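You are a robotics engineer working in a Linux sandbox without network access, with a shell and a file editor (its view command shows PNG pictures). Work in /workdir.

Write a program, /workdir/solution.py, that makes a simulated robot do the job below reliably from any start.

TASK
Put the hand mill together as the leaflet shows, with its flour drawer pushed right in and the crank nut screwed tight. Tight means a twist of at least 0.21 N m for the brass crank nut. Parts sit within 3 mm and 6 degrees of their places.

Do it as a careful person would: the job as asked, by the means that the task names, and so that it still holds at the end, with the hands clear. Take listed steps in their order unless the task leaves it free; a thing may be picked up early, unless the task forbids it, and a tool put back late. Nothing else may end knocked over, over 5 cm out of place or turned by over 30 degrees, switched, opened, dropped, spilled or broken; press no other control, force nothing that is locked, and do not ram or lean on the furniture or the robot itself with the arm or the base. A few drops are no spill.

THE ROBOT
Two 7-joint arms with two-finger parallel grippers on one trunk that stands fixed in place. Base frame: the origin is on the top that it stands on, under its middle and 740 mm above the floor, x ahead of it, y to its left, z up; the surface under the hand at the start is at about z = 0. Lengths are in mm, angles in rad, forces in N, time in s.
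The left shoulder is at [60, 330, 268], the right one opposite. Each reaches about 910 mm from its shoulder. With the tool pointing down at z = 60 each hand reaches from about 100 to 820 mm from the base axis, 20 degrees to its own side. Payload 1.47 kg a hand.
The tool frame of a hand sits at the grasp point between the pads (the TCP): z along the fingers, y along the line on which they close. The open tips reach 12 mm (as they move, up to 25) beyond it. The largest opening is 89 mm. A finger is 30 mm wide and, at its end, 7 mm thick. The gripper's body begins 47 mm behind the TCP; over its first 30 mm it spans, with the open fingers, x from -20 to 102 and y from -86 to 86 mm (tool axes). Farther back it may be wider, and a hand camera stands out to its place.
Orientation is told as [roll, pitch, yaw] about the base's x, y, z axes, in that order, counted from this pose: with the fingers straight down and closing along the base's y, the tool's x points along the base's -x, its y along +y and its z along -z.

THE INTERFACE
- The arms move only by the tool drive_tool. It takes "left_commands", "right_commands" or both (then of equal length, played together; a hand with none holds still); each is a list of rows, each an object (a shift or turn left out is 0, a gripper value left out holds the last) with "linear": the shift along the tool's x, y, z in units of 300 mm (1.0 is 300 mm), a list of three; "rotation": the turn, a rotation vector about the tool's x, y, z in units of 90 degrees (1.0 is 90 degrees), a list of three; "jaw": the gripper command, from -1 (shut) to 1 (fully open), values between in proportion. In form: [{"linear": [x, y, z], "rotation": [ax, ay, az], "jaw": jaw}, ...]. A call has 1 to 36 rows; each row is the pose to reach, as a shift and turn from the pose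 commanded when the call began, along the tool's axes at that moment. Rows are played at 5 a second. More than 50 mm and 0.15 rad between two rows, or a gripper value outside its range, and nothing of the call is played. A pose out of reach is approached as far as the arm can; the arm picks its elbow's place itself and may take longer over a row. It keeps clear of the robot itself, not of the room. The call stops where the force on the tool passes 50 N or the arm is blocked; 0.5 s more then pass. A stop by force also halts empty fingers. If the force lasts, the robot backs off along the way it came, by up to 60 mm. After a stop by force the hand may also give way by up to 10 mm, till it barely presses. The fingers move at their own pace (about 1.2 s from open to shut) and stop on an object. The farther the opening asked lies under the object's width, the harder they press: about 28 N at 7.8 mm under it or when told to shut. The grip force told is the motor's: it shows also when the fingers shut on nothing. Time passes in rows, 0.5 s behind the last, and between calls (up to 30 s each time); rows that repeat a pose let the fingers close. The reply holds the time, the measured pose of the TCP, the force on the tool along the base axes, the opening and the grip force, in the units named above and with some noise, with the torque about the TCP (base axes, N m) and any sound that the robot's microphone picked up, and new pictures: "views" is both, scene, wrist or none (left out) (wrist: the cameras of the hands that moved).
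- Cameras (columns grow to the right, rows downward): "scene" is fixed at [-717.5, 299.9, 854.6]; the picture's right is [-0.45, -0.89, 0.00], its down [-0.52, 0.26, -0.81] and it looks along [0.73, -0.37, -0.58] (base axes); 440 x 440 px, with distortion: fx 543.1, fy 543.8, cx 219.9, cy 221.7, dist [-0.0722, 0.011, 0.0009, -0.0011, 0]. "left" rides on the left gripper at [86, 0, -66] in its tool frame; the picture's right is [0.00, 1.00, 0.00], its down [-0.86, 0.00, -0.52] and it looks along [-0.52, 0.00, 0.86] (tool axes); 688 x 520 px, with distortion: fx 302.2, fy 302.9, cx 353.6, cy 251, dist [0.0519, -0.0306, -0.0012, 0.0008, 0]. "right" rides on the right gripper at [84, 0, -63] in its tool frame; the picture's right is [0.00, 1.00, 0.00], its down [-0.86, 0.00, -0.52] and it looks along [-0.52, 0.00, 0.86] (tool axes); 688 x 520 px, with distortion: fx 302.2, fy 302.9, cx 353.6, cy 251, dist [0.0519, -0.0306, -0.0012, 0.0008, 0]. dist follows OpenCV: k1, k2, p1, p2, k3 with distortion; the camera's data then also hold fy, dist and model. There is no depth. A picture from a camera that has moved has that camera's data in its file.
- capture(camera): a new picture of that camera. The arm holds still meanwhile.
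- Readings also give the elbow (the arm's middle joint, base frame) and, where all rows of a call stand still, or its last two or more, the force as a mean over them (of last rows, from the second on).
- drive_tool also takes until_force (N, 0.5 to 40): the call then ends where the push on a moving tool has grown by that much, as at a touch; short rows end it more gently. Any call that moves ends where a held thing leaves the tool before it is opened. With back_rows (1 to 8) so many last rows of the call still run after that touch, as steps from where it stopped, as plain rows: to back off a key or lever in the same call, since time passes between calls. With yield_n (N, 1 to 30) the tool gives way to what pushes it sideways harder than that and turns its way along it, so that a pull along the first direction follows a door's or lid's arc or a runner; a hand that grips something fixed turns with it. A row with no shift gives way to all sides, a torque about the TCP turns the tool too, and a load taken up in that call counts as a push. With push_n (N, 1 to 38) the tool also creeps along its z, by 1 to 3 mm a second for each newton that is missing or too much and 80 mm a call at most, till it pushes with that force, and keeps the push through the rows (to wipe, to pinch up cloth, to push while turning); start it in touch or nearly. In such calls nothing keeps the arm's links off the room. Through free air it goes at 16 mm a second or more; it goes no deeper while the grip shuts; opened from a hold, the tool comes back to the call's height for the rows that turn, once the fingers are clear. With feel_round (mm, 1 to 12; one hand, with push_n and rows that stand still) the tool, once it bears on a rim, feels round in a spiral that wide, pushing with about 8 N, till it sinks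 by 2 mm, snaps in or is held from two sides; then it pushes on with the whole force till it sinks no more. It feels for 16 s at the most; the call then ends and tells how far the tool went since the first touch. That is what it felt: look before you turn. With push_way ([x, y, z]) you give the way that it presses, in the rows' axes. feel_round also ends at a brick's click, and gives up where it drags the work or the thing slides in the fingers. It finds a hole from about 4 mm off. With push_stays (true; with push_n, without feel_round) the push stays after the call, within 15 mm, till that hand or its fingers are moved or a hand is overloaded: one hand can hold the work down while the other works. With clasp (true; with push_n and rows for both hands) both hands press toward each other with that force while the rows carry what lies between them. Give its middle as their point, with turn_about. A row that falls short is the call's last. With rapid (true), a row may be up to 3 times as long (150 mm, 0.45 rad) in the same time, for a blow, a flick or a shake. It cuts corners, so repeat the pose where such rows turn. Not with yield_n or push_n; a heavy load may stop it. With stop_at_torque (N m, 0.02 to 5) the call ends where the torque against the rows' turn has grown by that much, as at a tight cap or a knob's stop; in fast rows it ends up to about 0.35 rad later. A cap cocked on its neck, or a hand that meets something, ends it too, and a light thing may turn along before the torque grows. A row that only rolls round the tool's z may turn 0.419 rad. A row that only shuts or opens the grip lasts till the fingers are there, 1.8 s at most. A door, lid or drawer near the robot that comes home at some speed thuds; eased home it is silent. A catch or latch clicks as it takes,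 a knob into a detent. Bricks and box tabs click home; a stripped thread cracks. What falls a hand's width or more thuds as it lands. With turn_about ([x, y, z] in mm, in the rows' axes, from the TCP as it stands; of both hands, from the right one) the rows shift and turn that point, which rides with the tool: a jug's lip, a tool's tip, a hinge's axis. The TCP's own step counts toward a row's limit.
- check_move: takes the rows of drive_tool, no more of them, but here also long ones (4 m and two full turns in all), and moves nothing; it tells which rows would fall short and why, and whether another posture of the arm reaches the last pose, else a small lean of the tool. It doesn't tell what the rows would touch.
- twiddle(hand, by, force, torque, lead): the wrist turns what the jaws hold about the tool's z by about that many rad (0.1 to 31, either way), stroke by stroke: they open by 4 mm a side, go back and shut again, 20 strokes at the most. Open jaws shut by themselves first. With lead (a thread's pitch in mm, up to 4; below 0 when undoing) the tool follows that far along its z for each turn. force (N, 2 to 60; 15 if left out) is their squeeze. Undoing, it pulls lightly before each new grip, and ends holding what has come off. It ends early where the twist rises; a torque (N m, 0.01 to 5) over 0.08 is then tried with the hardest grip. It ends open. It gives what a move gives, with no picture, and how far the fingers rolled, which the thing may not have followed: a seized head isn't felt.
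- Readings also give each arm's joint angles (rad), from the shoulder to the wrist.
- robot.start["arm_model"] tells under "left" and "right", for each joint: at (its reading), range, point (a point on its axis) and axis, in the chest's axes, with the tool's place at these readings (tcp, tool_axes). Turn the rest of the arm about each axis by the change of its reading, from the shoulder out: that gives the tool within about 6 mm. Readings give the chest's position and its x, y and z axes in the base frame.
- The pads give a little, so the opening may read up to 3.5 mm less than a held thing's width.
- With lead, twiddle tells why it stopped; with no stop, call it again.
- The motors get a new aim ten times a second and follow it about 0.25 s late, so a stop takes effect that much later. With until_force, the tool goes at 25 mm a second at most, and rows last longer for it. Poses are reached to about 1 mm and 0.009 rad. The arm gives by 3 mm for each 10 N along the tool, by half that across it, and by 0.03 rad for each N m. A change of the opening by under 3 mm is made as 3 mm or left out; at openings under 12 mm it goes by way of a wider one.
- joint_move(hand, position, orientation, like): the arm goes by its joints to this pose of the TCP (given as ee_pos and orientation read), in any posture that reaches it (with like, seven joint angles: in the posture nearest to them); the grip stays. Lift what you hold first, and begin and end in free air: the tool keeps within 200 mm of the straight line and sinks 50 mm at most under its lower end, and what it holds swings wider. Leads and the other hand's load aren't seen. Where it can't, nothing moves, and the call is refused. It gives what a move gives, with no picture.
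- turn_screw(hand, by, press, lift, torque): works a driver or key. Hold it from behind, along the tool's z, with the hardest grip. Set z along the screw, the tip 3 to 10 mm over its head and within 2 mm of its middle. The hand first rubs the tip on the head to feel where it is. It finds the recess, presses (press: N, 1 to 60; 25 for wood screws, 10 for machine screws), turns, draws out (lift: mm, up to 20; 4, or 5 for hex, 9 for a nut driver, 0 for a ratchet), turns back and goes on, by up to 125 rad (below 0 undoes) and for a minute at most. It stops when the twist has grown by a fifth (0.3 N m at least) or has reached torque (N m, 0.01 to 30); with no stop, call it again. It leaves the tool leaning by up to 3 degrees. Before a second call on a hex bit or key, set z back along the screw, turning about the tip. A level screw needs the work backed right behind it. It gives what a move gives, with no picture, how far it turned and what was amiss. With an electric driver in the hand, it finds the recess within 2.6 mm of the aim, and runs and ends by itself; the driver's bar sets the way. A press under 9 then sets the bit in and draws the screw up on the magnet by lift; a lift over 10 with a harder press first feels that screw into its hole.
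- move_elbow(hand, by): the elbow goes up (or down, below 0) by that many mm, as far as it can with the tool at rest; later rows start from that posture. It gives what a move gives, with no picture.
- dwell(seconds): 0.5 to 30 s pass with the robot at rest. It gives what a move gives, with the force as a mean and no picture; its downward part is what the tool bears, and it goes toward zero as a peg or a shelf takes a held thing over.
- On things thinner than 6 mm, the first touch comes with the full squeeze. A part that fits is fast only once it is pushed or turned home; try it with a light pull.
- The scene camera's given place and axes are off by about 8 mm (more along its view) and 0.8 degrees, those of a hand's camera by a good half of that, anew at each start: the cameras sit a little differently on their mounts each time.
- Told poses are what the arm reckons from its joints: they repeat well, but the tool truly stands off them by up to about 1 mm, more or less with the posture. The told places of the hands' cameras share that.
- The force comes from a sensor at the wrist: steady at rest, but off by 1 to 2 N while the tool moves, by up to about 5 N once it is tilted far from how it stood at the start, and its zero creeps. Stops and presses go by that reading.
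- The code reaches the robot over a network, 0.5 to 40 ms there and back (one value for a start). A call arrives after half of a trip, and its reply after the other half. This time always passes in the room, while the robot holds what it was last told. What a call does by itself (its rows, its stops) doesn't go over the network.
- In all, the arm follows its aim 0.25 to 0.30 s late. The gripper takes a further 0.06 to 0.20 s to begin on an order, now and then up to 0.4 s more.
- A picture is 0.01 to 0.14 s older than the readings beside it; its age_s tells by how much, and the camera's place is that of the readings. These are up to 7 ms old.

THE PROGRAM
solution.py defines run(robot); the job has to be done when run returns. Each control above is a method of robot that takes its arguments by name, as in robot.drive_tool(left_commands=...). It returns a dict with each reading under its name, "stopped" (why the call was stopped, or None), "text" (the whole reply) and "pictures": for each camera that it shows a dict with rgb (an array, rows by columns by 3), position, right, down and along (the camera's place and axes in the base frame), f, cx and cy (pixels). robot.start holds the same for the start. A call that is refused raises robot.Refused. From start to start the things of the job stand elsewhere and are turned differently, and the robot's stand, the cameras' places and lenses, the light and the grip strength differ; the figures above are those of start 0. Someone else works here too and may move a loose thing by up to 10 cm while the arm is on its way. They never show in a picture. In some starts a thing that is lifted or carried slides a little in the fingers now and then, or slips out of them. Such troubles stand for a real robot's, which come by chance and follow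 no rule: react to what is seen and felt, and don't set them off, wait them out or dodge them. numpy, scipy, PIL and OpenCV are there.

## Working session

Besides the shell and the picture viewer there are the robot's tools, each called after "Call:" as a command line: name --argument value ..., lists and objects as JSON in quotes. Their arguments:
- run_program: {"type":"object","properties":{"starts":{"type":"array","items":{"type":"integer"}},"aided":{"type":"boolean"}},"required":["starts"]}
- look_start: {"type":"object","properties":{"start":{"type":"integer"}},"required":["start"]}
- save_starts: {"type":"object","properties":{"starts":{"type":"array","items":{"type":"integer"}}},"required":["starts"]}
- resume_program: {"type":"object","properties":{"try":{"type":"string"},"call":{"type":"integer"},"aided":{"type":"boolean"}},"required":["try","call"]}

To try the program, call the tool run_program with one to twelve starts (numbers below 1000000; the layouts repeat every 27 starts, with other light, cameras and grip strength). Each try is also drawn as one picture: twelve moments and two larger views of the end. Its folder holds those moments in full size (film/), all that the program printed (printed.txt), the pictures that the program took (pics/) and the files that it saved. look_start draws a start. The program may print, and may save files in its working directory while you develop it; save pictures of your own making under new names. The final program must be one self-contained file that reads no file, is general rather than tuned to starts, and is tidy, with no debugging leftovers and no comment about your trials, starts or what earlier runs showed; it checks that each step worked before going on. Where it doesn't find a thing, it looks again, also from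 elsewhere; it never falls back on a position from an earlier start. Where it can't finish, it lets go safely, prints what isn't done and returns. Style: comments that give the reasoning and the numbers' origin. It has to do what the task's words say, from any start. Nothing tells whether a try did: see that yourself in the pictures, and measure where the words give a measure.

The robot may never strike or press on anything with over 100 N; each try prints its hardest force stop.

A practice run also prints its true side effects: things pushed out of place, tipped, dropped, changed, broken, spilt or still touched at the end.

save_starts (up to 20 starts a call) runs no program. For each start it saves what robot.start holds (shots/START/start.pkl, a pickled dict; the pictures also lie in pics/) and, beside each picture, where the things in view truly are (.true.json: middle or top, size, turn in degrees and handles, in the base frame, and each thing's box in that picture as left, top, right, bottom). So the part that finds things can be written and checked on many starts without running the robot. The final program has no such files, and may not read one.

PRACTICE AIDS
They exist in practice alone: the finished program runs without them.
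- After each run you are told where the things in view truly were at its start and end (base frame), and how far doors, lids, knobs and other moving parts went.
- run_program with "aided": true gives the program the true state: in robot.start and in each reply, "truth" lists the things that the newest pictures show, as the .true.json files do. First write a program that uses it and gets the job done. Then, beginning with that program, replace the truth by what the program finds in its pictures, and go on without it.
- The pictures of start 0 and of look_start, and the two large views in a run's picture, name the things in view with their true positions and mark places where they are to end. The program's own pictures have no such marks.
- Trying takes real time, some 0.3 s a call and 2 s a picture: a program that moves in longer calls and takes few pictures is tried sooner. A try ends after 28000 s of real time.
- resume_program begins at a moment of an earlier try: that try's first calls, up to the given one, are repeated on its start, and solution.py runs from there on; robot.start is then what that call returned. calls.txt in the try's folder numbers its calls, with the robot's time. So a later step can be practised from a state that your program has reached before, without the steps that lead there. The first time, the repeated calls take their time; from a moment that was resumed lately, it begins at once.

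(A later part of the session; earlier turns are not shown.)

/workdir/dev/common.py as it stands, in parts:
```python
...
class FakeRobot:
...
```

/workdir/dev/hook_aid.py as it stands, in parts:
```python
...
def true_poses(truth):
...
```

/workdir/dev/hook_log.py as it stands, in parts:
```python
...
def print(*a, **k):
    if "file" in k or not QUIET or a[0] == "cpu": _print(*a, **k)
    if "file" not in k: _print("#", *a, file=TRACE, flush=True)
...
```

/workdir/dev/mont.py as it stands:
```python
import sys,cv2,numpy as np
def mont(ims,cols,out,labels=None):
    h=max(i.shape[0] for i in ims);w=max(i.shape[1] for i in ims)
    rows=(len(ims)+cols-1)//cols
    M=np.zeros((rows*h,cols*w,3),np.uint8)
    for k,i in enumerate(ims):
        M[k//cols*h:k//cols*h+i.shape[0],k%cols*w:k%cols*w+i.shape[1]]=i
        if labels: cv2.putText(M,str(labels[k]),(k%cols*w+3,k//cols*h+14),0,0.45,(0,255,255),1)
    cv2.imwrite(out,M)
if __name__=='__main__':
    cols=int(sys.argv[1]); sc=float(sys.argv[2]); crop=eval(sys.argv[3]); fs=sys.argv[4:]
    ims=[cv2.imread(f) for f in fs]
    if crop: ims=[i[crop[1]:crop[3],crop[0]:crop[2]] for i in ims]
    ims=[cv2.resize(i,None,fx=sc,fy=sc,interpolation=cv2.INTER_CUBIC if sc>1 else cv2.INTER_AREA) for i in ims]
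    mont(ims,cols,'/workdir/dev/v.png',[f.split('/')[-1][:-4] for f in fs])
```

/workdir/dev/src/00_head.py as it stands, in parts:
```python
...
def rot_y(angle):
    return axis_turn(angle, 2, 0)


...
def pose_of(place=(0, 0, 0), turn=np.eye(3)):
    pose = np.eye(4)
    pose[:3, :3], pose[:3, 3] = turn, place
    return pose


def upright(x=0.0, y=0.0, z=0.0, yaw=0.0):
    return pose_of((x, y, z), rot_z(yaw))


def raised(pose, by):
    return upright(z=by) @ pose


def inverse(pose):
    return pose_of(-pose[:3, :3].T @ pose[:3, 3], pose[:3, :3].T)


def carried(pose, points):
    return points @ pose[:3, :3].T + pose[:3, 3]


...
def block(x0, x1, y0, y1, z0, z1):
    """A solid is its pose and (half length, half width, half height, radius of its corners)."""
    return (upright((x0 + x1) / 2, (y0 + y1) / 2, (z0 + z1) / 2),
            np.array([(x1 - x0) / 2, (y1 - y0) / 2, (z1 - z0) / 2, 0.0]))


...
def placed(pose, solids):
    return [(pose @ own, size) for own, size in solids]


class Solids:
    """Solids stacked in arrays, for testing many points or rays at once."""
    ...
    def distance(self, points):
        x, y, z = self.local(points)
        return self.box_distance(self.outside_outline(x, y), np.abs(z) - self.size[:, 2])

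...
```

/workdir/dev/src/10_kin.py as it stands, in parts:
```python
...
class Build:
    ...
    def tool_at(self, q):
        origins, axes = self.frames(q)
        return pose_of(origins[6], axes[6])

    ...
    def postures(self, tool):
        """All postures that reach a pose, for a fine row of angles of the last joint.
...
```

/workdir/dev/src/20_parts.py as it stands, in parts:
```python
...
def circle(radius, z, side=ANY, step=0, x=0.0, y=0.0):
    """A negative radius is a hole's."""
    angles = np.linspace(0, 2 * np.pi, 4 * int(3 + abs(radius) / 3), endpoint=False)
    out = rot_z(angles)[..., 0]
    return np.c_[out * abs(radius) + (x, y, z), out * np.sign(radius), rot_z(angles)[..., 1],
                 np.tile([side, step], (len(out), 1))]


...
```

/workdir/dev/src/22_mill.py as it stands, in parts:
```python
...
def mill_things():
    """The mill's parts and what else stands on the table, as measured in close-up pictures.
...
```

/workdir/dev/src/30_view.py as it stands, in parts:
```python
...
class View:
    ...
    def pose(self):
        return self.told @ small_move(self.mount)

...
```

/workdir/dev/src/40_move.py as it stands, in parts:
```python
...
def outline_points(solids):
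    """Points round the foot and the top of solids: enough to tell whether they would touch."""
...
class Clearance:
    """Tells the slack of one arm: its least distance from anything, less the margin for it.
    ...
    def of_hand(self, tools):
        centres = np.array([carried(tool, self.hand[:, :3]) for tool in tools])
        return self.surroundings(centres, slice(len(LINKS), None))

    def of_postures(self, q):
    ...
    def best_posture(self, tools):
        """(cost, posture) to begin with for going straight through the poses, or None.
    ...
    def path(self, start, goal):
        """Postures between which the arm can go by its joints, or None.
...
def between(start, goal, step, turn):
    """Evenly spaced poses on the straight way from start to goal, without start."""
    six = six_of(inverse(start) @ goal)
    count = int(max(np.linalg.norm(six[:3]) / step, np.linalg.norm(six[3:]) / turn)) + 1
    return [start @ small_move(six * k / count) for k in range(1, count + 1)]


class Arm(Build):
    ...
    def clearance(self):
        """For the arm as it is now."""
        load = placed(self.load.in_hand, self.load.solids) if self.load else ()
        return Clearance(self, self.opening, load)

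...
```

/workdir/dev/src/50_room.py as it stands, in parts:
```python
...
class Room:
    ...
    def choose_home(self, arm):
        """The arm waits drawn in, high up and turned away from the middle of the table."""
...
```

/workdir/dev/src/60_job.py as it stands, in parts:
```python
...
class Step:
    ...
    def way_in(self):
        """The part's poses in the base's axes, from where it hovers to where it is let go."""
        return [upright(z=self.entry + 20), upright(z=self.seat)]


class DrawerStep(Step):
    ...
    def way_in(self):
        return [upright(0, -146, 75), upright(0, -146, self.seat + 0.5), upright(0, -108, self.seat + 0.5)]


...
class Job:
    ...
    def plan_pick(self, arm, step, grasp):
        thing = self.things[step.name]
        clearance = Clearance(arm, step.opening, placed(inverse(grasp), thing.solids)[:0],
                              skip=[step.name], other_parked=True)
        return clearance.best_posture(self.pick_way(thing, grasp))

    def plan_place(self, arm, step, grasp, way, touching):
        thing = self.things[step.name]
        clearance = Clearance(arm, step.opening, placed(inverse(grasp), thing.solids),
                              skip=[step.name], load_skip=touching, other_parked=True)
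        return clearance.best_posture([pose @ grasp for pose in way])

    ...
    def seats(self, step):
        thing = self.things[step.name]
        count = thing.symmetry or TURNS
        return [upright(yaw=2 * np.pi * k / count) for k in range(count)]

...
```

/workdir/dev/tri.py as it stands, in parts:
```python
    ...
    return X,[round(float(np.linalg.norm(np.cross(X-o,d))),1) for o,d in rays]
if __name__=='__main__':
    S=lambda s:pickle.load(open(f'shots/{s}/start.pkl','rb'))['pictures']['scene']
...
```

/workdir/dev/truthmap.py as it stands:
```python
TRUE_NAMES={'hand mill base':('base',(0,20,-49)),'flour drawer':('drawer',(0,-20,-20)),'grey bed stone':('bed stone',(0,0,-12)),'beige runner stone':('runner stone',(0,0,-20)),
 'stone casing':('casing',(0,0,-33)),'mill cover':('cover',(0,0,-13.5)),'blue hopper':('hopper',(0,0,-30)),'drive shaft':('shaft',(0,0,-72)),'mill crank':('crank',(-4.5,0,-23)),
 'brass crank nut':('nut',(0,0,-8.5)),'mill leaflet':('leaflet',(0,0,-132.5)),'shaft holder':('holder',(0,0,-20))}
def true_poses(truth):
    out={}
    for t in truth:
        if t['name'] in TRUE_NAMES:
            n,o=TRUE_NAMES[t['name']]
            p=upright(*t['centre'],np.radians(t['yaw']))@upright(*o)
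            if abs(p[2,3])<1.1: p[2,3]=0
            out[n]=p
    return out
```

Call:
resume_program --try "012_start9" --call 231 --aided true

```text
start 9: the program ran to its end; ended at 518 s after 13 calls; force stops 0; side effects: quern crank is still touched; picture: runs/013_start9/film.png
truly, at the start (base frame, mm): hand mill base middle [299.0, -250.0, 49.0], turned 135.0 degrees; flour drawer middle [198.0, -143.0, 20.0], turned -58.0 degrees; grey bed stone middle [566.0, -430.0, 12.0], turned 84.0 degrees; beige runner stone middle [458.0, -95.0, 20.0], turned 157.0 degrees; stone casing middle [320.0, 22.0, 33.0], turned -45.0 degrees; mill cover middle [117.0, -49.0, 14.0], turned 48.0 degrees; blue hopper middle [563.0, -215.0, 30.0], turned -41.0 degrees; drive shaft middle [743.0, -299.0, 80.0], turned -57.0 degrees; mill crank middle [304.0, 154.0, 23.0], turned 37.0 degrees; brass crank nut middle [710.0, -432.0, 9.0], turned -179.0 degrees; mill leaflet middle [628.0, 38.0, 133.0], turned -46.0 degrees; shaft holder middle [743.0, -299.0, 20.0], turned -57.0 degrees
truly, at the end (base frame, mm): hand mill base middle [299.0, -250.0, 49.0], turned 135.0 degrees; flour drawer middle [320.0, -229.0, 35.0], turned 135.0 degrees; grey bed stone middle [285.0, -264.0, 74.0], turned 134.0 degrees; beige runner stone middle [285.0, -263.0, 106.0], turned 1.0 degrees; stone casing middle [285.0, -264.0, 95.0], turned -88.0 degrees; mill cover middle [285.0, -263.0, 135.0], turned 45.0 degrees; blue hopper middle [285.0, -263.0, 164.0], turned -56.0 degrees; drive shaft middle [286.0, -263.0, 182.0], turned 177.0 degrees; mill crank middle [291.0, -262.0, 251.0], turned -2.0 degrees; brass crank nut middle [286.0, -262.0, 248.0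], turned 15.0 degrees
    [(' shaft', [285.0, -263.0, 182.0], -105.0, 0), (' crank', [286.0, -259.0, 251.0], 75.0, 0), ('nk nut', [285.0, -263.0, 248.0], 101.0, 0)]
shut [284.7, -262.0, 270.8] [-0.012, 0.003, 1.728] F [-0.3, 0.1, 0.7] M [-0.03, -0.04, 0.01] w 29.1 None ["right joints allow a turn about the tool's z of: [2.094, -6.283]"]
free [285.1, -261.7, 270.8] [-0.012, 0.0, 1.229] F [-0.3, 0.0, 3.4] M [0.01, 0.04, 0.07] w 29.1 None ["right joints allow a turn about the tool's z of: [1.571, -6.283]"]
    [(' shaft', [285.0, -263.0, 182.0], -133.0, 0), (' crank', [288.0, -260.0, 251.0], 47.0, 0), ('nk nut', [285.0, -263.0, 248.0], 72.0, 0)]
push8 [285.4, -261.5, 271.0] [-0.014, 0.0, 1.229] F [-1.1, -0.1, 9.0] M [0.04, 0.14, 0.05] w 29.1 None ["right joints allow a turn about the tool's z of: [1.571, -6.283]"]
turn8 [285.8, -261.1, 270.9] [-0.015, -0.01, 0.731] F [-0.2, -0.5, 9.4] M [0.1, 0.04, 0.14] w 29.1 None ["right joints allow a turn about the tool's z of: [1.047, -6.283]"]
    [(' shaft', [285.0, -263.0, 182.0], -158.0, 1), (' crank', [290.0, -261.0, 251.0], 22.0, 1), ('nk nut', [286.0, -262.0, 248.0], 43.0, 1)]
push15 [286.2, -261.0, 270.7] [-0.017, -0.01, 0.73] F [-1.1, -0.8, 15.3] M [0.06, 0.12, 0.09] w 29.1 None ["right joints allow a turn about the tool's z of: [1.047, -6.283]"]
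turn15 [286.4, -261.6, 267.6] [-0.009, -0.019, 0.235] F [-0.6, -0.1, 13.6] M [0.04, -0.04, 0.17] w 29.1 None ["right joints allow a turn about the tool's z of: [0.524, -6.283]"]
    [(' shaft', [285.0, -263.0, 182.0], 178.0, 1), (' crank', [290.0, -263.0, 251.0], -1.0, 0), ('nk nut', [286.0, -262.0, 248.0], 16.0, 0)]
push25 [286.8, -261.2, 252.7] [-0.01, -0.018, 0.234] F [-0.7, -0.1, 13.6] M [-0.04, -0.02, 0.16] w 28.8 None ["right joints allow a turn about the tool's z of: [0.524, -6.283]"]
turn25 [287.5, -261.8, 222.9] [0.004, -0.017, -0.27] F [-0.8, -1.0, 13.7] M [0.1, 0.02, 0.08] w 24.3 None ["right joints allow a turn about the tool's z of: [0.175, -6.283]"]
    [(' shaft', [286.0, -263.0, 182.0], 177.0, 1), (' crank', [291.0, -262.0, 251.0], -2.0, 1), ('nk nut', [286.0, -262.0, 248.0], 15.0, 1)]
```

```bash
cd /workdir/dev; cat > t_p2.py <<'E'
from common import *
L=pickle.load(open('../runs/012_start5/log.pkl','rb'))
e=[x for x in L if x['call']==76][0]
st=pickle.load(open(f'/workdir/shots/5/start.pkl','rb'))
j=Job(FakeRobot(st))
for n,p in e['poses'].items(): j.things[n].pose=p
for a in j.room.arms: a.q=e['q'][a.name]; a.opening=e['opening'][a.name]; j.room.choose_home(a)
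j.room.walls=j.room.walls[:0]
arm=j.room.arms[0]; th=j.things['runner stone']; th.in_hand=e['load'][1]; arm.load=th
j.mill=['base','drawer','bed stone']; step=STEPS[2]
print('q',arm.q, arm.low, arm.high)
for turn in j.seats(step):
    plan=j.plan_place(arm,step,turn@inverse(th.in_hand),j.way_in(step),j.mill)
    print(plan)
    if plan:
        o=arm.postures(raised(arm.tool_at(arm.q),84)); q=o[cdist([arm.q],o).argmin()]
        c=arm.clearance(); t=time.time(); print(c.of_postures(np.array([q,plan[1]]))); r=c.path(q,plan[1]); print(r and np.array(r), time.time()-t)
E
python3 t_p2.py; grep -n "leg<" ../runs/012_start5/trace.txt | sed -n 20,40p | cut -c1-150
```

```text
q [ 1.64 -0.19 -1.24  2.83  2.68 -0.41  0.12] [-3.05 -2.02 -3.05 -0.05 -3.05 -1.66 -3.05] [3.05 2.06 3.05 3.16 3.05 3.11 3.05]
(np.float64(0.3384866895870143), array([-0.03, -0.41, -0.01,  2.7 , -0.  ,  0.85,  0.23]))
[10.26 29.24]
None 6.600888729095459
(np.float64(0.3803711392213185), array([-0.02, -0.41, -0.02,  2.7 , -0.01,  0.86, -1.34]))
[10.26 29.24]
None 6.677778959274292
(np.float64(0.6061481928108099), array([ 0.56, -0.49, -0.6 ,  2.69, -0.35,  0.9 , -2.63]))
[10.26 29.24]
None 6.980448961257935
(np.float64(0.41176184156047413), array([-0.05, -0.41,  0.02,  2.7 ,  0.01,  0.85,  1.79]))
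[10.26 29.24]
None 6.589766979217529
64:69 t=98.9 r leg<leg<leg<<genexpr> 0  aim [ 410.9 -311.   157.3] off [ 0.1  0.2 -0.2] [ 4. -4.  1.] F [ 0.5 -0.2  0.2] M [0.02 0.08 0.03] w 88.9  
65:70 t=100.4 r leg<leg<leg<<genexpr> 0  aim [ 225.5 -295.3  110. ] off [-0.4 -0.3  0.1] [ 3. -2. -1.] F [0.7 0.2 0. ] M [-0.04  0.09  0.02] w 88.9  
79:83 t=138.4 r leg<<genexpr><travel<pick 0  aim [ 222.2 -297.3  229.6] off [-0.4 -0.5 -0.4] [ 0. -3. -1.] F [ 0.   0.2 -0.5] M [-0.03  0.01  0.  ] w 
80:84 t=139.6 r leg<<genexpr><travel<pick 0  aim [ 222.4 -297.4  110. ] off [-0.5  0.4  0.3] [-1.  2. -1.] F [ 0.3 -0.1 -0.1] M [0.   0.05 0.  ] w 88.
94:97 t=176.3 r leg<<genexpr><travel<pick 0  aim [ 220.9 -297.6  230. ] off [-0.1  0.2 -0.8] [-2. -2.  3.] F [0.2 0.  0. ] M [0.01 0.03 0.01] w 88.9  
95:98 t=177.5 r leg<<genexpr><travel<pick 0  aim [ 220.9 -297.6  110. ] off [ 0.4 -0.3 -0.2] [2. 2. 4.] F [ 0.3 -0.1  0. ] M [0.02 0.04 0.01] w 88.9  
104:107 t=211.8 r leg<leg<leg<<genexpr> 0  aim [ 412.1 -264.3  169.3] off [-0.3 -0.2 -0.2] [-3. -1. -4.] F [ 0.2 -0.2 -2.4] M [0.03 0.01 0.04] w 57.8 
106:108 t=211.8 r leg<leg<leg<<genexpr> 0  aim [ 469.6 -163.6  252.2] off [102.7  91.5 -36.1] [-26. 380. 527.] F [ 0.2 -0.2 -2.4] M [0.03 0.01 0.04] w
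```

```bash
cd /workdir/dev; cat > t_top.py <<'E'
from common import *
lay={}
for l in open('lay.txt'):
    if l[0].isdigit(): s=int(l.split()[0]); lay[s]=[]
    else:
        n=l[:l.index('[')].strip(); c=eval(l[l.index('['):l.index(']')+1]); lay[s].append(dict(name=n,centre=c,yaw=float(l.split()[-2])))
def top(TP,sc=0.3,extra=()):
    im=np.full((int(1000*sc),int(1500*sc),3),235,np.uint8); T=mill_things()
    P=lambda p:np.c_[(750-p[:,1])*sc,(900-p[:,0])*sc].astype(np.int32)
    col={'base':(60,140,200),'leaflet':(200,200,200),'drawer':(0,0,200),'shaft':(0,0,0),'holder':(40,70,120),'crank':(80,80,80),'hopper':(200,60,0),'nut':(0,200,230),'casing':(90,180,220),'cover':(30,60,110),'bed stone':(130,130,130),'runner stone':(150,190,200)}
    for n,p in TP.items():
        for s in placed(p,T[n].solids): cv2.fillConvexPoly(im,cv2.convexHull(P(outline_points([s]))),col[n])
    s=placed(TP['base'],[block(-31,31,-176,-76,0,1)]); cv2.polylines(im,[cv2.convexHull(P(outline_points(s)))],True,(0,0,255),1)
    for c in ((60,330),(60,-330),(0,0)): cv2.circle(im,tuple(P(np.array([c]))[0]),int(52*sc),(0,0,0),1)
    return im
if __name__=='__main__':
    ss=list(map(int,sys.argv[1:])); mont([top(true_poses(lay[s])) for s in ss],3,'v.png',ss)
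E
python3 t_top.py 1 7 10 13 15 19 25 0 6 20 26 3
```

```text
(no output)
```

View /workdir/dev/v.png

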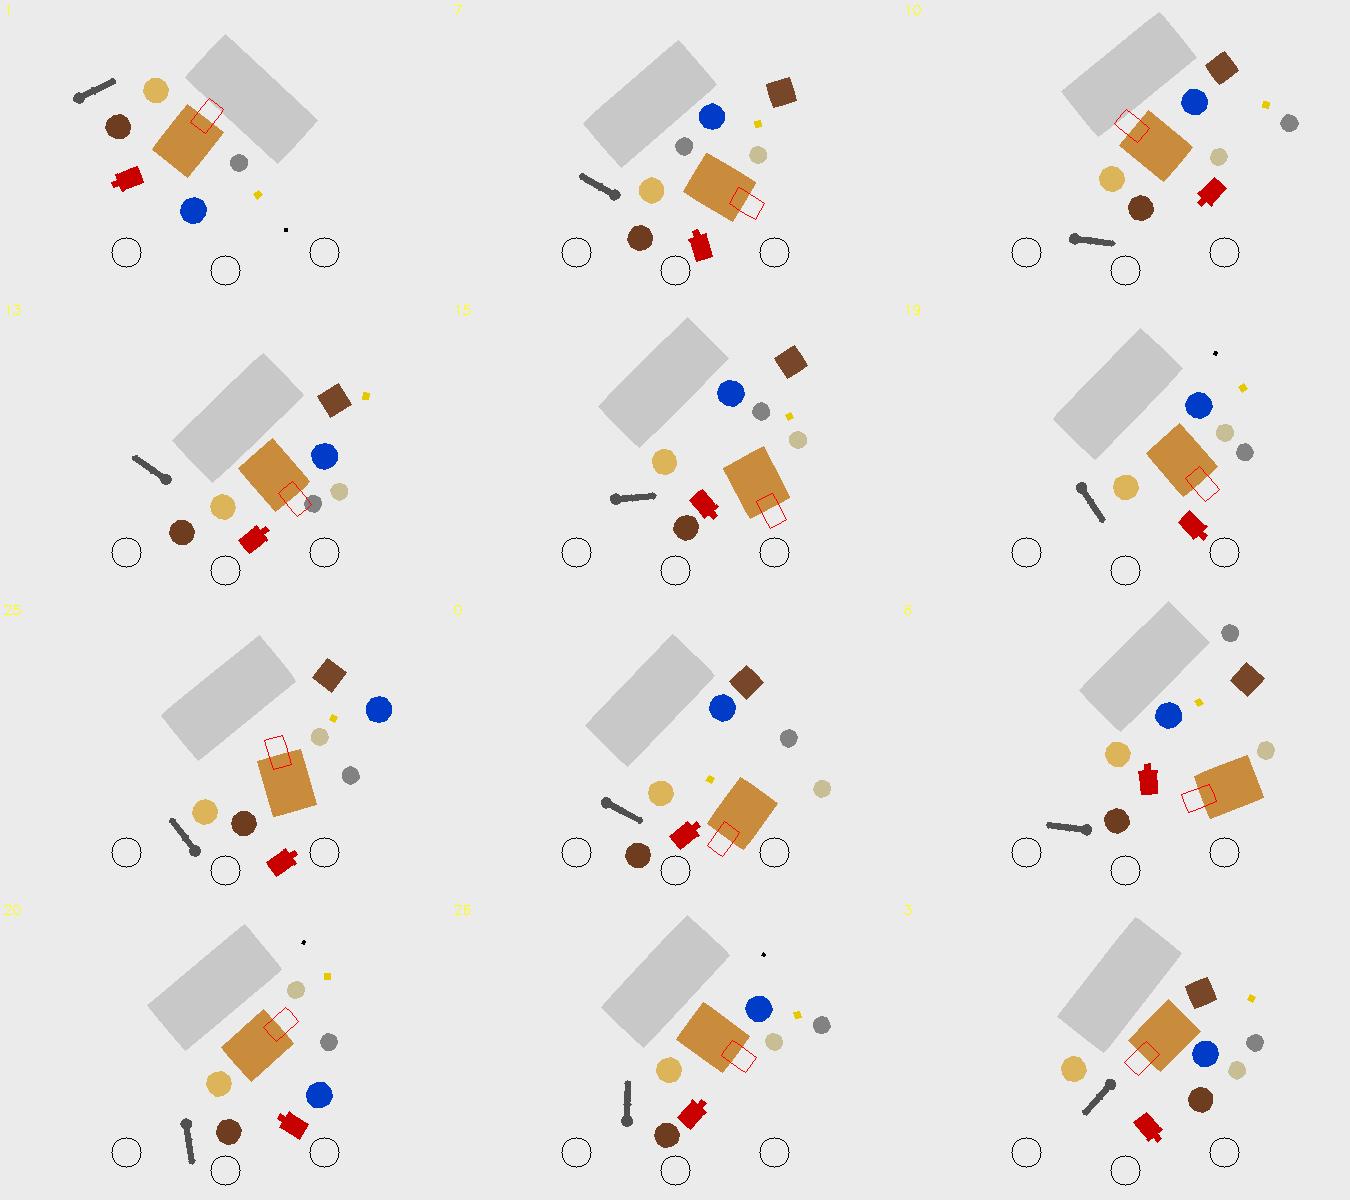

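```bash
cd /workdir/dev; cat > t_p3.py <<'E'
from t_top import *
T=mill_things()
for s in range(27):
    TP=true_poses(lay[s]); B=inverse(TP['base'])
    # drawer sweep clearance to each thing
    pts=outline_points(placed(TP['base']@upright(0,-142,15),T['drawer'].solids))
    out=[]
    for n,p in TP.items():
        if n in('base','drawer'): continue
        d=Solids(placed(p,T[n].solids)).distance(pts).min()
        if d<45: out.append((n,round(float(d))))
    ax=TP['base'][:2,3]; dr=(TP['base']@upright(0,-125))[:2,3]
    D=lambda p:[int(np.hypot(*(p-c))) for c in ([60,-330],[60,330])]
    print(s,'axis',D(ax),'drawer entry',D(dr),out,{n[:3]:D(p[:2,3]) for n,p in TP.items() if n not in('base','leaflet','holder') and (min(D(p[:2,3]))<200 or min(D(p[:2,3]))>660)},[n for n in T if n not in TP])
E
python3 t_p3.py
```

```text
0 axis [172, 583] drawer entry [173, 494] [] {} []
1 axis [585, 403] drawer entry [597, 527] [('leaflet', 9)] {'sha': [146, 539]} ['runner stone', 'holder']
2 axis [238, 704] drawer entry [227, 803] [] {} []
3 axis [441, 622] drawer entry [414, 498] [] {'cov': [190, 607]} []
4 axis [408, 580] drawer entry [295, 619] [] {'dra': [171, 634], 'sha': [663, 943]} ['holder']
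5 axis [317, 743] drawer entry [426, 856] [] {'run': [165, 649]} ['holder']
6 axis [226, 729] drawer entry [197, 605] [] {'bed': [729, 997], 'cra': [518, 167]} []
7 axis [300, 514] drawer entry [185, 591] [] {} []
8 axis [417, 649] drawer entry [542, 698] [] {'dra': [147, 560]} ['leaflet']
9 axis [234, 635] drawer entry [349, 594] [('runner stone', 41)] {'sha': [683, 928]} []
10 axis [399, 562] drawer entry [519, 548] [('leaflet', 7)] {'dra': [189, 626]} []
11 axis [364, 468] drawer entry [394, 346] [('crank', 42)] {'dra': [187, 535], 'cas': [172, 687], 'cov': [538, 129]} []
12 axis [410, 508] drawer entry [436, 383] [('casing', 21)] {'hop': [150, 638]} ['holder']
13 axis [324, 552] drawer entry [201, 589] [('bed stone', -2)] {'bed': [165, 643], 'cov': [478, 197]} []
14 axis [200, 467] drawer entry [211, 469] [] {'hop': [147, 761]} []
15 axis [257, 642] drawer entry [138, 665] [] {} []
16 axis [249, 498] drawer entry [331, 373] [] {} []
17 axis [241, 608] drawer entry [132, 666] [] {} []
18 axis [289, 648] drawer entry [185, 582] [] {'hop': [134, 785]} ['holder']
19 axis [356, 599] drawer entry [237, 630] [] {'dra': [107, 580], 'sha': [662, 915]} ['cover', 'holder']
20 axis [415, 543] drawer entry [448, 668] [] {'dra': [162, 544], 'hop': [190, 671], 'sha': [702, 916]} ['holder']
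21 axis [249, 650] drawer entry [168, 719] [] {'cra': [504, 194]} ['holder']
22 axis [420, 572] drawer entry [297, 548] [] {'bed': [178, 757], 'hop': [182, 656]} []
23 axis [346, 550] drawer entry [409, 434] [] {'bed': [194, 717]} ['holder']
24 axis [393, 593] drawer entry [497, 689] [] {'cov': [487, 186]} ['holder']
25 axis [241, 581] drawer entry [364, 605] [] {'dra': [119, 542]} []
26 axis [449, 590] drawer entry [340, 629] [] {} ['holder']
```

```bash
cd /workdir/dev; cat > t_p4.py <<'E'
from t_top import *
def setup(s):
    st=pickle.load(open(f'/workdir/shots/{s}/start.pkl','rb'))
    j=Job(FakeRobot(st)); TP=true_poses(lay[s])
    for n,p in TP.items(): j.things[n].pose=p
    if 'holder' not in TP and 'shaft' in TP: j.things['holder'].pose=raised(TP['shaft'],-8)
    for a in j.room.arms: j.room.choose_home(a)
    return j
def why(c,tools):
    steps=[tools[0]]
    for g in tools[1:]: steps+=between(steps[-1],g,35,0.3)
    ce=np.array([carried(t,c.hand[:,:3]) for t in steps]); w=slice(len(LINKS),None)
    sl=c.solids.distance(ce)-c.allowance[w]; i=np.unravel_index(sl.argmin(),sl.shape)
    oth=(cdist(ce.reshape(-1,3),c.other)-c.other_radius).min(1).reshape(ce.shape[:2])-c.grown[w]-8
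    n=[len(c.arm.postures(t)) for t in steps]
    return f'hand {c.of_hand(steps).min():.0f} solid {sl.min():.0f} step{i[0]} sph{c.hand[i[1]].round()} size{c.solids.size[i[2]].round()} other {oth.min():.0f} npost {min(n)}'
if __name__=='__main__':
  for s in map(int,sys.argv[1:]):
    j=setup(s); step=STEPS[0]; th=j.things['drawer']
    for arm in j.room.arms:
        pk=[]
        for y,lean,yaw in [(y,l,w) for y in (18,30) for w in (1,-1) for l in (0,0.2,-0.2,0.4,-0.4)]:
            g=upright(0,y,8+21.5+15*abs(lean),yaw*np.pi/2)@DOWN@pose_of(turn=rot_y(lean))
            way=[j.things['base'].pose@p for p in (upright(0,-143,60),upright(0,-143,15.5),upright(0,-90-y,15.5))]
            c=Clearance(arm,72,placed(inverse(g),th.solids),skip=['drawer'],load_skip=['base'],other_parked=True)
            tools=[p@g for p in way]; b=c.best_posture(tools); p=j.plan_pick(arm,step,g)
            if b or y==30 and abs(lean)<0.3: print(s,arm.name,y,yaw,lean,'pick',p and round(p[0],1),'place',round(b[0],1) if b else why(c,tools))
E
python3 t_p4.py 1 10 7 15 19 25
```

```text
1 right 18 -1 0.2 pick None place 1.7
1 right 30 1 0 pick 1.0 place hand -4 solid -4 step2 sph[ 87.   0. -71.  21.] size[210. 148.  16.   0.] other 321 npost 66
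1 right 30 1 0.2 pick 0.3 place hand -0 solid -0 step3 sph[ -9.  42. -22.   7.] size[65. 68. 24.  0.] other 304 npost 66
1 right 30 1 -0.2 pick None place hand -22 solid -22 step2 sph[ 92.   0. -88.  21.] size[210. 148.  16.   0.] other 340 npost 62
1 right 30 -1 0 pick 0.6 place hand -8 solid -8 step3 sph[ 87.   0. -71.  21.] size[0. 0. 7. 5.] other 282 npost 62
1 right 30 -1 0.2 pick None place 1.7
1 right 30 -1 -0.2 pick 0.4 place hand -21 solid -21 step3 sph[ 87.   0. -71.  21.] size[0. 0. 7. 5.] other 275 npost 65
1 left 18 -1 0.2 pick 2.6 place 2.1
1 left 30 1 0 pick 2.4 place hand -4 solid -4 step2 sph[ 87.   0. -71.  21.] size[210. 148.  16.   0.] other 388 npost 127
1 left 30 1 0.2 pick 1.5 place hand -0 solid -0 step3 sph[ -9.  42. -22.   7.] size[65. 68. 24.  0.] other 384 npost 150
1 left 30 1 -0.2 pick 2.5 place hand -22 solid -22 step2 sph[ 92.   0. -88.  21.] size[210. 148.  16.   0.] other 393 npost 91
1 left 30 -1 0 pick 2.0 place hand -8 solid -8 step3 sph[ 87.   0. -71.  21.] size[0. 0. 7. 5.] other 388 npost 123
1 left 30 -1 0.2 pick 2.5 place 2.1
1 left 30 -1 -0.2 pick 1.4 place hand -21 solid -21 step3 sph[ 87.   0. -71.  21.] size[0. 0. 7. 5.] other 384 npost 146
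10 right 30 1 0 pick 3.5 place hand -5 solid -5 step2 sph[ 87.   0. -71.  21.] size[210. 148.  16.   0.] other 343 npost 124
10 right 30 1 0.2 pick 2.3 place hand -0 solid -0 step2 sph[54.  9. 34.  0.] size[210. 148.  16.   0.] other 347 npost 142
10 right 30 1 -0.2 pick 3.1 place hand -23 solid -23 step2 sph[ 92.   0. -88.  21.] size[210. 148.  16.   0.] other 341 npost 96
10 right 30 -1 0 pick 3.6 place hand -8 solid -8 step3 sph[ 87.   0. -71.  21.] size[0. 0. 7. 5.] other 343 npost 128
10 right 30 -1 0.2 pick 3.1 place hand -0 solid -0 step2 sph[-63. -10.  10.   0.] size[210. 148.  16.   0.] other 341 npost 101
10 right 30 -1 -0.2 pick 2.3 place hand -21 solid -21 step3 sph[ 87.   0. -71.  21.] size[0. 0. 7. 5.] other 347 npost 148
10 left 30 1 0 pick 1.2 place hand -5 solid -5 step2 sph[ 87.   0. -71.  21.] size[210. 148.  16.   0.] other 317 npost 124
10 left 30 1 0.2 pick 0.8 place hand -0 solid -0 step2 sph[54.  9. 34.  0.] size[210. 148.  16.   0.] other 299 npost 119
10 left 30 1 -0.2 pick None place hand -23 solid -23 step2 sph[ 92.   0. -88.  21.] size[210. 148.  16.   0.] other 334 npost 122
10 left 30 -1 0 pick 2.1 place hand -8 solid -8 step3 sph[ 87.   0. -71.  21.] size[0. 0. 7. 5.] other 280 npost 126
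10 left 30 -1 0.2 pick None place hand -0 solid -0 step2 sph[-63. -10.  10.   0.] size[210. 148.  16.   0.] other 289 npost 119
10 left 30 -1 -0.2 pick 0.7 place hand -21 solid -21 step3 sph[ 87.   0. -71.  21.] size[0. 0. 7. 5.] other 273 npost 118
7 right 18 1 0 pick None place 4.2
7 right 18 1 -0.2 pick None place 5.0
7 right 18 -1 0.2 pick None place 5.1
7 right 30 1 0 pick None place 4.2
7 right 30 1 0.2 pick None place hand -0 solid -0 step3 sph[ -9. -42. -22.   7.] size[65. 68. 24.  0.] other 365 npost 206
7 right 30 1 -0.2 pick None place 4.8
7 right 30 -1 0 pick None place hand -8 solid -8 step3 sph[ 87.   0. -71.  21.] size[0. 0. 7. 5.] other 385 npost 128
7 right 30 -1 0.2 pick None place 4.8
7 right 30 -1 -0.2 pick None place hand -21 solid -21 step3 sph[ 87.   0. -71.  21.] size[0. 0. 7. 5.] other 365 npost 209
7 left 30 1 0 pick None place hand 2 solid 2 step3 sph[-9. 42.  4.  7.] size[65. 68. 24.  0.] other 21 npost 74
7 left 30 1 0.2 pick None place hand -0 solid -0 step3 sph[ -9. -42. -22.   7.] size[65. 68. 24.  0.] other 16 npost 129
7 left 30 1 -0.2 pick None place hand 0 solid 0 step3 sph[-11.  40.  14.   4.] size[65. 68. 24.  0.] other 18 npost 70
7 left 30 -1 0 pick None place hand -8 solid -8 step3 sph[ 87.   0. -71.  21.] size[0. 0. 7. 5.] other 36 npost 69
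7 left 30 -1 0.2 pick None place hand 0 solid 0 step3 sph[ 11. -40.  14.   4.] size[65. 68. 24.  0.] other 18 npost 67
7 left 30 -1 -0.2 pick None place hand -21 solid -21 step3 sph[ 87.   0. -71.  21.] size[0. 0. 7. 5.] other 52 npost 127
15 right 30 1 0 pick 1.5 place hand 2 solid 2 step3 sph[ -9. -42.   4.   7.] size[65. 68. 24.  0.] other 446 npost 150
15 right 30 1 0.2 pick 1.1 place hand -0 solid -0 step3 sph[ -9.  42. -22.   7.] size[65. 68. 24.  0.] other 441 npost 164
15 right 30 1 -0.2 pick 2.2 place hand 0 solid 0 step3 sph[-11. -40.  14.   4.] size[65. 68. 24.  0.] other 453 npost 71
15 right 30 -1 0 pick 1.2 place hand -8 solid -8 step3 sph[ 87.   0. -71.  21.] size[0. 0. 7. 5.] other 446 npost 134
15 right 30 -1 0.2 pick 2.2 place 6.5
15 right 30 -1 -0.2 pick 0.4 place hand -21 solid -21 step3 sph[ 87.   0. -71.  21.] size[0. 0. 7. 5.] other 441 npost 147
15 left 30 1 0 pick 0.5 place hand -11 solid 2 step3 sph[ -9. -42.   4.   7.] size[65. 68. 24.  0.] other -11 npost 61
15 left 30 1 0.2 pick 0.4 place hand -9 solid -0 step3 sph[ -9.  42. -22.   7.] size[65. 68. 24.  0.] other -9 npost 65
15 left 30 1 -0.2 pick 0.4 place hand -33 solid 0 step3 sph[-11. -40.  14.   4.] size[65. 68. 24.  0.] other -33 npost 61
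15 left 30 -1 0 pick 0.5 place hand -11 solid -8 step3 sph[ 87.   0. -71.  21.] size[0. 0. 7. 5.] other -11 npost 59
15 left 30 -1 0.2 pick 0.5 place hand -33 solid 0 step3 sph[11. 40. 14.  4.] size[65. 68. 24.  0.] other -33 npost 60
15 left 30 -1 -0.2 pick 0.4 place hand -21 solid -21 step3 sph[ 87.   0. -71.  21.] size[0. 0. 7. 5.] other 1 npost 65
19 right 18 1 0 pick None place 3.0
19 right 18 1 -0.2 pick None place 4.7
19 right 18 -1 0.2 pick None place 4.8
19 right 30 1 0 pick None place 2.6
19 right 30 1 0.2 pick None place hand -0 solid -0 step3 sph[ -9.  42. -22.   7.] size[65. 68. 24.  0.] other 406 npost 199
19 right 30 1 -0.2 pick None place 4.7
19 right 30 -1 0 pick 4.2 place hand -8 solid -8 step3 sph[ 87.   0. -71.  21.] size[0. 0. 7. 5.] other 415 npost 201
19 right 30 -1 0.2 pick None place 4.7
19 right 30 -1 -0.2 pick 3.8 place hand -21 solid -21 step3 sph[ 87.   0. -71.  21.] size[0. 0. 7. 5.] other 406 npost 208
19 left 18 1 0 pick None place 1.0
19 left 18 1 -0.2 pick None place 2.3
19 left 18 -1 0.2 pick None place 2.3
19 left 30 1 0 pick None place 1.0
19 left 30 1 0.2 pick None place hand -0 solid -0 step3 sph[ -9.  42. -22.   7.] size[65. 68. 24.  0.] other 50 npost 71
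19 left 30 1 -0.2 pick None place 2.1
19 left 30 -1 0 pick None place hand -8 solid -8 step3 sph[ 87.   0. -71.  21.] size[0. 0. 7. 5.] other 74 npost 68
19 left 30 -1 0.2 pick None place 2.0
19 left 30 -1 -0.2 pick None place hand -21 solid -21 step3 sph[ 87.   0. -71.  21.] size[0. 0. 7. 5.] other 92 npost 71
25 right 18 1 0 pick None place 1.0
25 right 18 1 -0.2 pick None place 1.6
25 right 18 -1 0.2 pick None place 2.4
25 right 30 1 0 pick None place 1.2
25 right 30 1 0.2 pick 6.7 place hand -0 solid -0 step3 sph[ -9.  42. -22.   7.] size[65. 68. 24.  0.] other 387 npost 200
25 right 30 1 -0.2 pick None place 1.6
25 right 30 -1 0 pick 5.0 place hand -8 solid -8 step3 sph[ 87.   0. -71.  21.] size[0. 0. 7. 5.] other 397 npost 184
25 right 30 -1 0.2 pick None place 2.4
25 right 30 -1 -0.2 pick 4.0 place hand -21 solid -21 step3 sph[ 87.   0. -71.  21.] size[0. 0. 7. 5.] other 387 npost 200
25 left 18 1 0 pick None place 1.0
25 left 18 1 -0.2 pick None place 1.7
25 left 18 -1 0.2 pick None place 1.7
25 left 30 1 0 pick None place 1.0
25 left 30 1 0.2 pick None place hand -0 solid -0 step3 sph[ -9.  42. -22.   7.] size[65. 68. 24.  0.] other 154 npost 76
25 left 30 1 -0.2 pick None place 1.7
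25 left 30 -1 0 pick None place hand -8 solid -8 step3 sph[ 87.   0. -71.  21.] size[0. 0. 7. 5.] other 137 npost 68
25 left 30 -1 0.2 pick None place 1.7
25 left 30 -1 -0.2 pick None place hand -21 solid -21 step3 sph[ 87.   0. -71.  21.] size[0. 0. 7. 5.] other 132 npost 75
```

```bash
cd /workdir; ls runs/006_start4/pics/*.png | xargs -n1 basename | tr '\n' ' '; ls runs/006_start4; python3 dev/mont.py 8 0.26 None runs/006_start4/pics/0[0-9][1-9]_*.png runs/006_start4/pics/0[1-9]0_*.png runs/006_start4/pics/1*.png 2>&1 | tail -1
```

```text
000_left.png 000_right.png 000_scene.png 004_right.png 007_right.png 009_right.png 011_right.png 016_right.png 018_right.png 020_right.png 023_right.png 025_right.png 030_right.png 032_right.png 034_right.png 037_right.png 041_right.png 044_right.png 046_right.png 049_right.png 054_right.png 056_right.png 058_right.png 061_right.png 066_right.png 068_right.png 070_right.png 073_right.png 077_right.png 079_right.png 082_right.png 084_right.png 091_left.png 093_left.png 096_left.png 098_left.png 103_left.png 105_left.png 108_left.png 110_left.png 115_left.png 117_left.png 120_left.png 122_left.png calls.txt
cap_001_flourdrawer.pkl
cap_001_flourdrawer.png
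cap_002_flourdrawer.pkl
cap_002_flourdrawer.png
cap_003_flourdrawer.pkl
cap_003_flourdrawer.png
cap_004_flourdrawer.pkl
cap_004_flourdrawer.png
cap_005_millbase.pkl
cap_005_millbase.png
cap_006_millbase.pkl
cap_006_millbase.png
cap_007_millbase.pkl
cap_007_millbase.png
cap_008_millbase.pkl
cap_008_millbase.png
cap_009_millbase.pkl
cap_009_millbase.png
cap_010_cranknut.pkl
cap_010_cranknut.png
cap_011_cranknut.pkl
cap_011_cranknut.png
cap_012_cranknut.pkl
cap_012_cranknut.png
cap_013_cranknut.pkl
cap_013_cranknut.png
cap_014_runnerstone.pkl
cap_014_runnerstone.png
cap_015_runnerstone.pkl
cap_015_runnerstone.png
cap_016_runnerstone.pkl
cap_016_runnerstone.png
cap_017_runnerstone.pkl
cap_017_runnerstone.png
cap_018_bedstone.pkl
cap_018_bedstone.png
cap_019_bedstone.pkl
cap_019_bedstone.png
cap_020_bedstone.pkl
cap_020_bedstone.png
cap_021_bedstone.pkl
cap_021_bedstone.png
cap_022_bluehopper.pkl
cap_022_bluehopper.png
cap_023_bluehopper.pkl
cap_023_bluehopper.png
cap_024_bluehopper.pkl
cap_024_bluehopper.png
cap_025_bluehopper.pkl
cap_025_bluehopper.png
cap_026_driveshaft.pkl
cap_026_driveshaft.png
cap_027_driveshaft.pkl
cap_027_driveshaft.png
cap_028_driveshaft.pkl
cap_028_driveshaft.png
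cap_029_driveshaft.pkl
cap_029_driveshaft.png
cap_030_stonecasing.pkl
cap_030_stonecasing.png
cap_031_stonecasing.pkl
cap_031_stonecasing.png
cap_032_stonecasing.pkl
cap_032_stonecasing.png
cap_033_stonecasing.pkl
cap_033_stonecasing.png
cap_034_millcover.pkl
cap_034_millcover.png
cap_035_millcover.pkl
cap_035_millcover.png
cap_036_millcover.pkl
cap_036_millcover.png
cap_037_millcover.pkl
cap_037_millcover.png
cap_038_millcrank.pkl
cap_038_millcrank.png
cap_039_millcrank.pkl
cap_039_millcrank.png
cap_040_millcrank.pkl
cap_040_millcrank.png
cap_041_millcrank.pkl
cap_041_millcrank.png
film
film.png
pics
printed.txt
solution.py
```

View /workdir/dev/v.png

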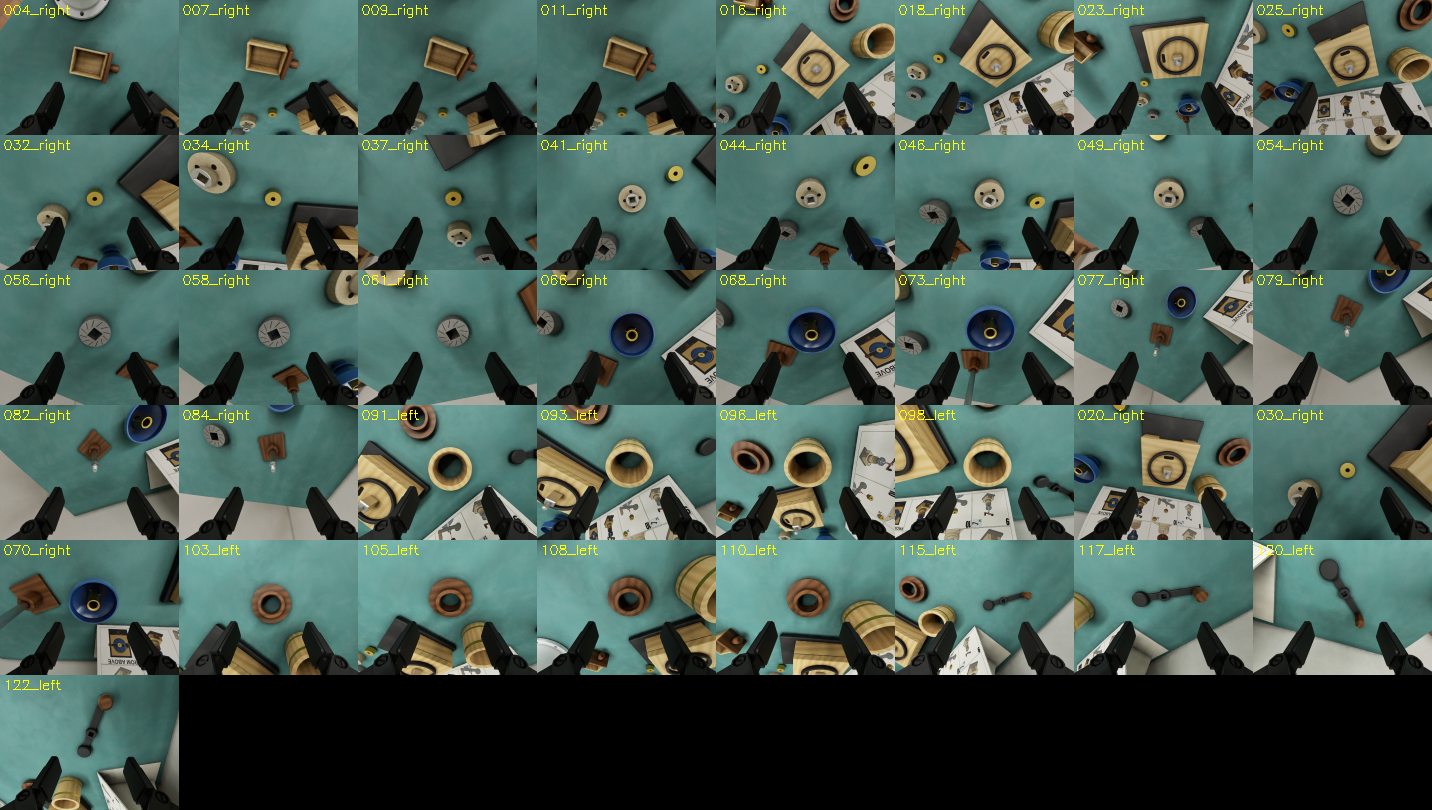

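```bash
cd /workdir; python3 - <<'E'
import cv2,numpy as np,sys
sys.path.insert(0,'dev'); from mont import mont
ims=[]
for f in ['006_start4/pics/066_right','006_start4/pics/068_right','006_start4/pics/070_right','006_start4/pics/073_right']:
    i=cv2.imread(f'runs/{f}.png')[135:345,255:465]; i=(255*(i/255.)**0.55).astype(np.uint8); ims.append(cv2.resize(i,None,fx=2.2,fy=2.2,interpolation=cv2.INTER_CUBIC))
for f,c in [('012_start9/pics/184_right',(200,230)),('012_start9/pics/212_right',(120,250))]:
    i=cv2.imread(f'runs/{f}.png')[c[0]:c[0]+210,c[1]:c[1]+210]; i=(255*(i/255.)**0.55).astype(np.uint8); ims.append(cv2.resize(i,None,fx=2.2,fy=2.2,interpolation=cv2.INTER_CUBIC))
mont(ims,3,'dev/v.png')
E
```

```text
(no output)
```

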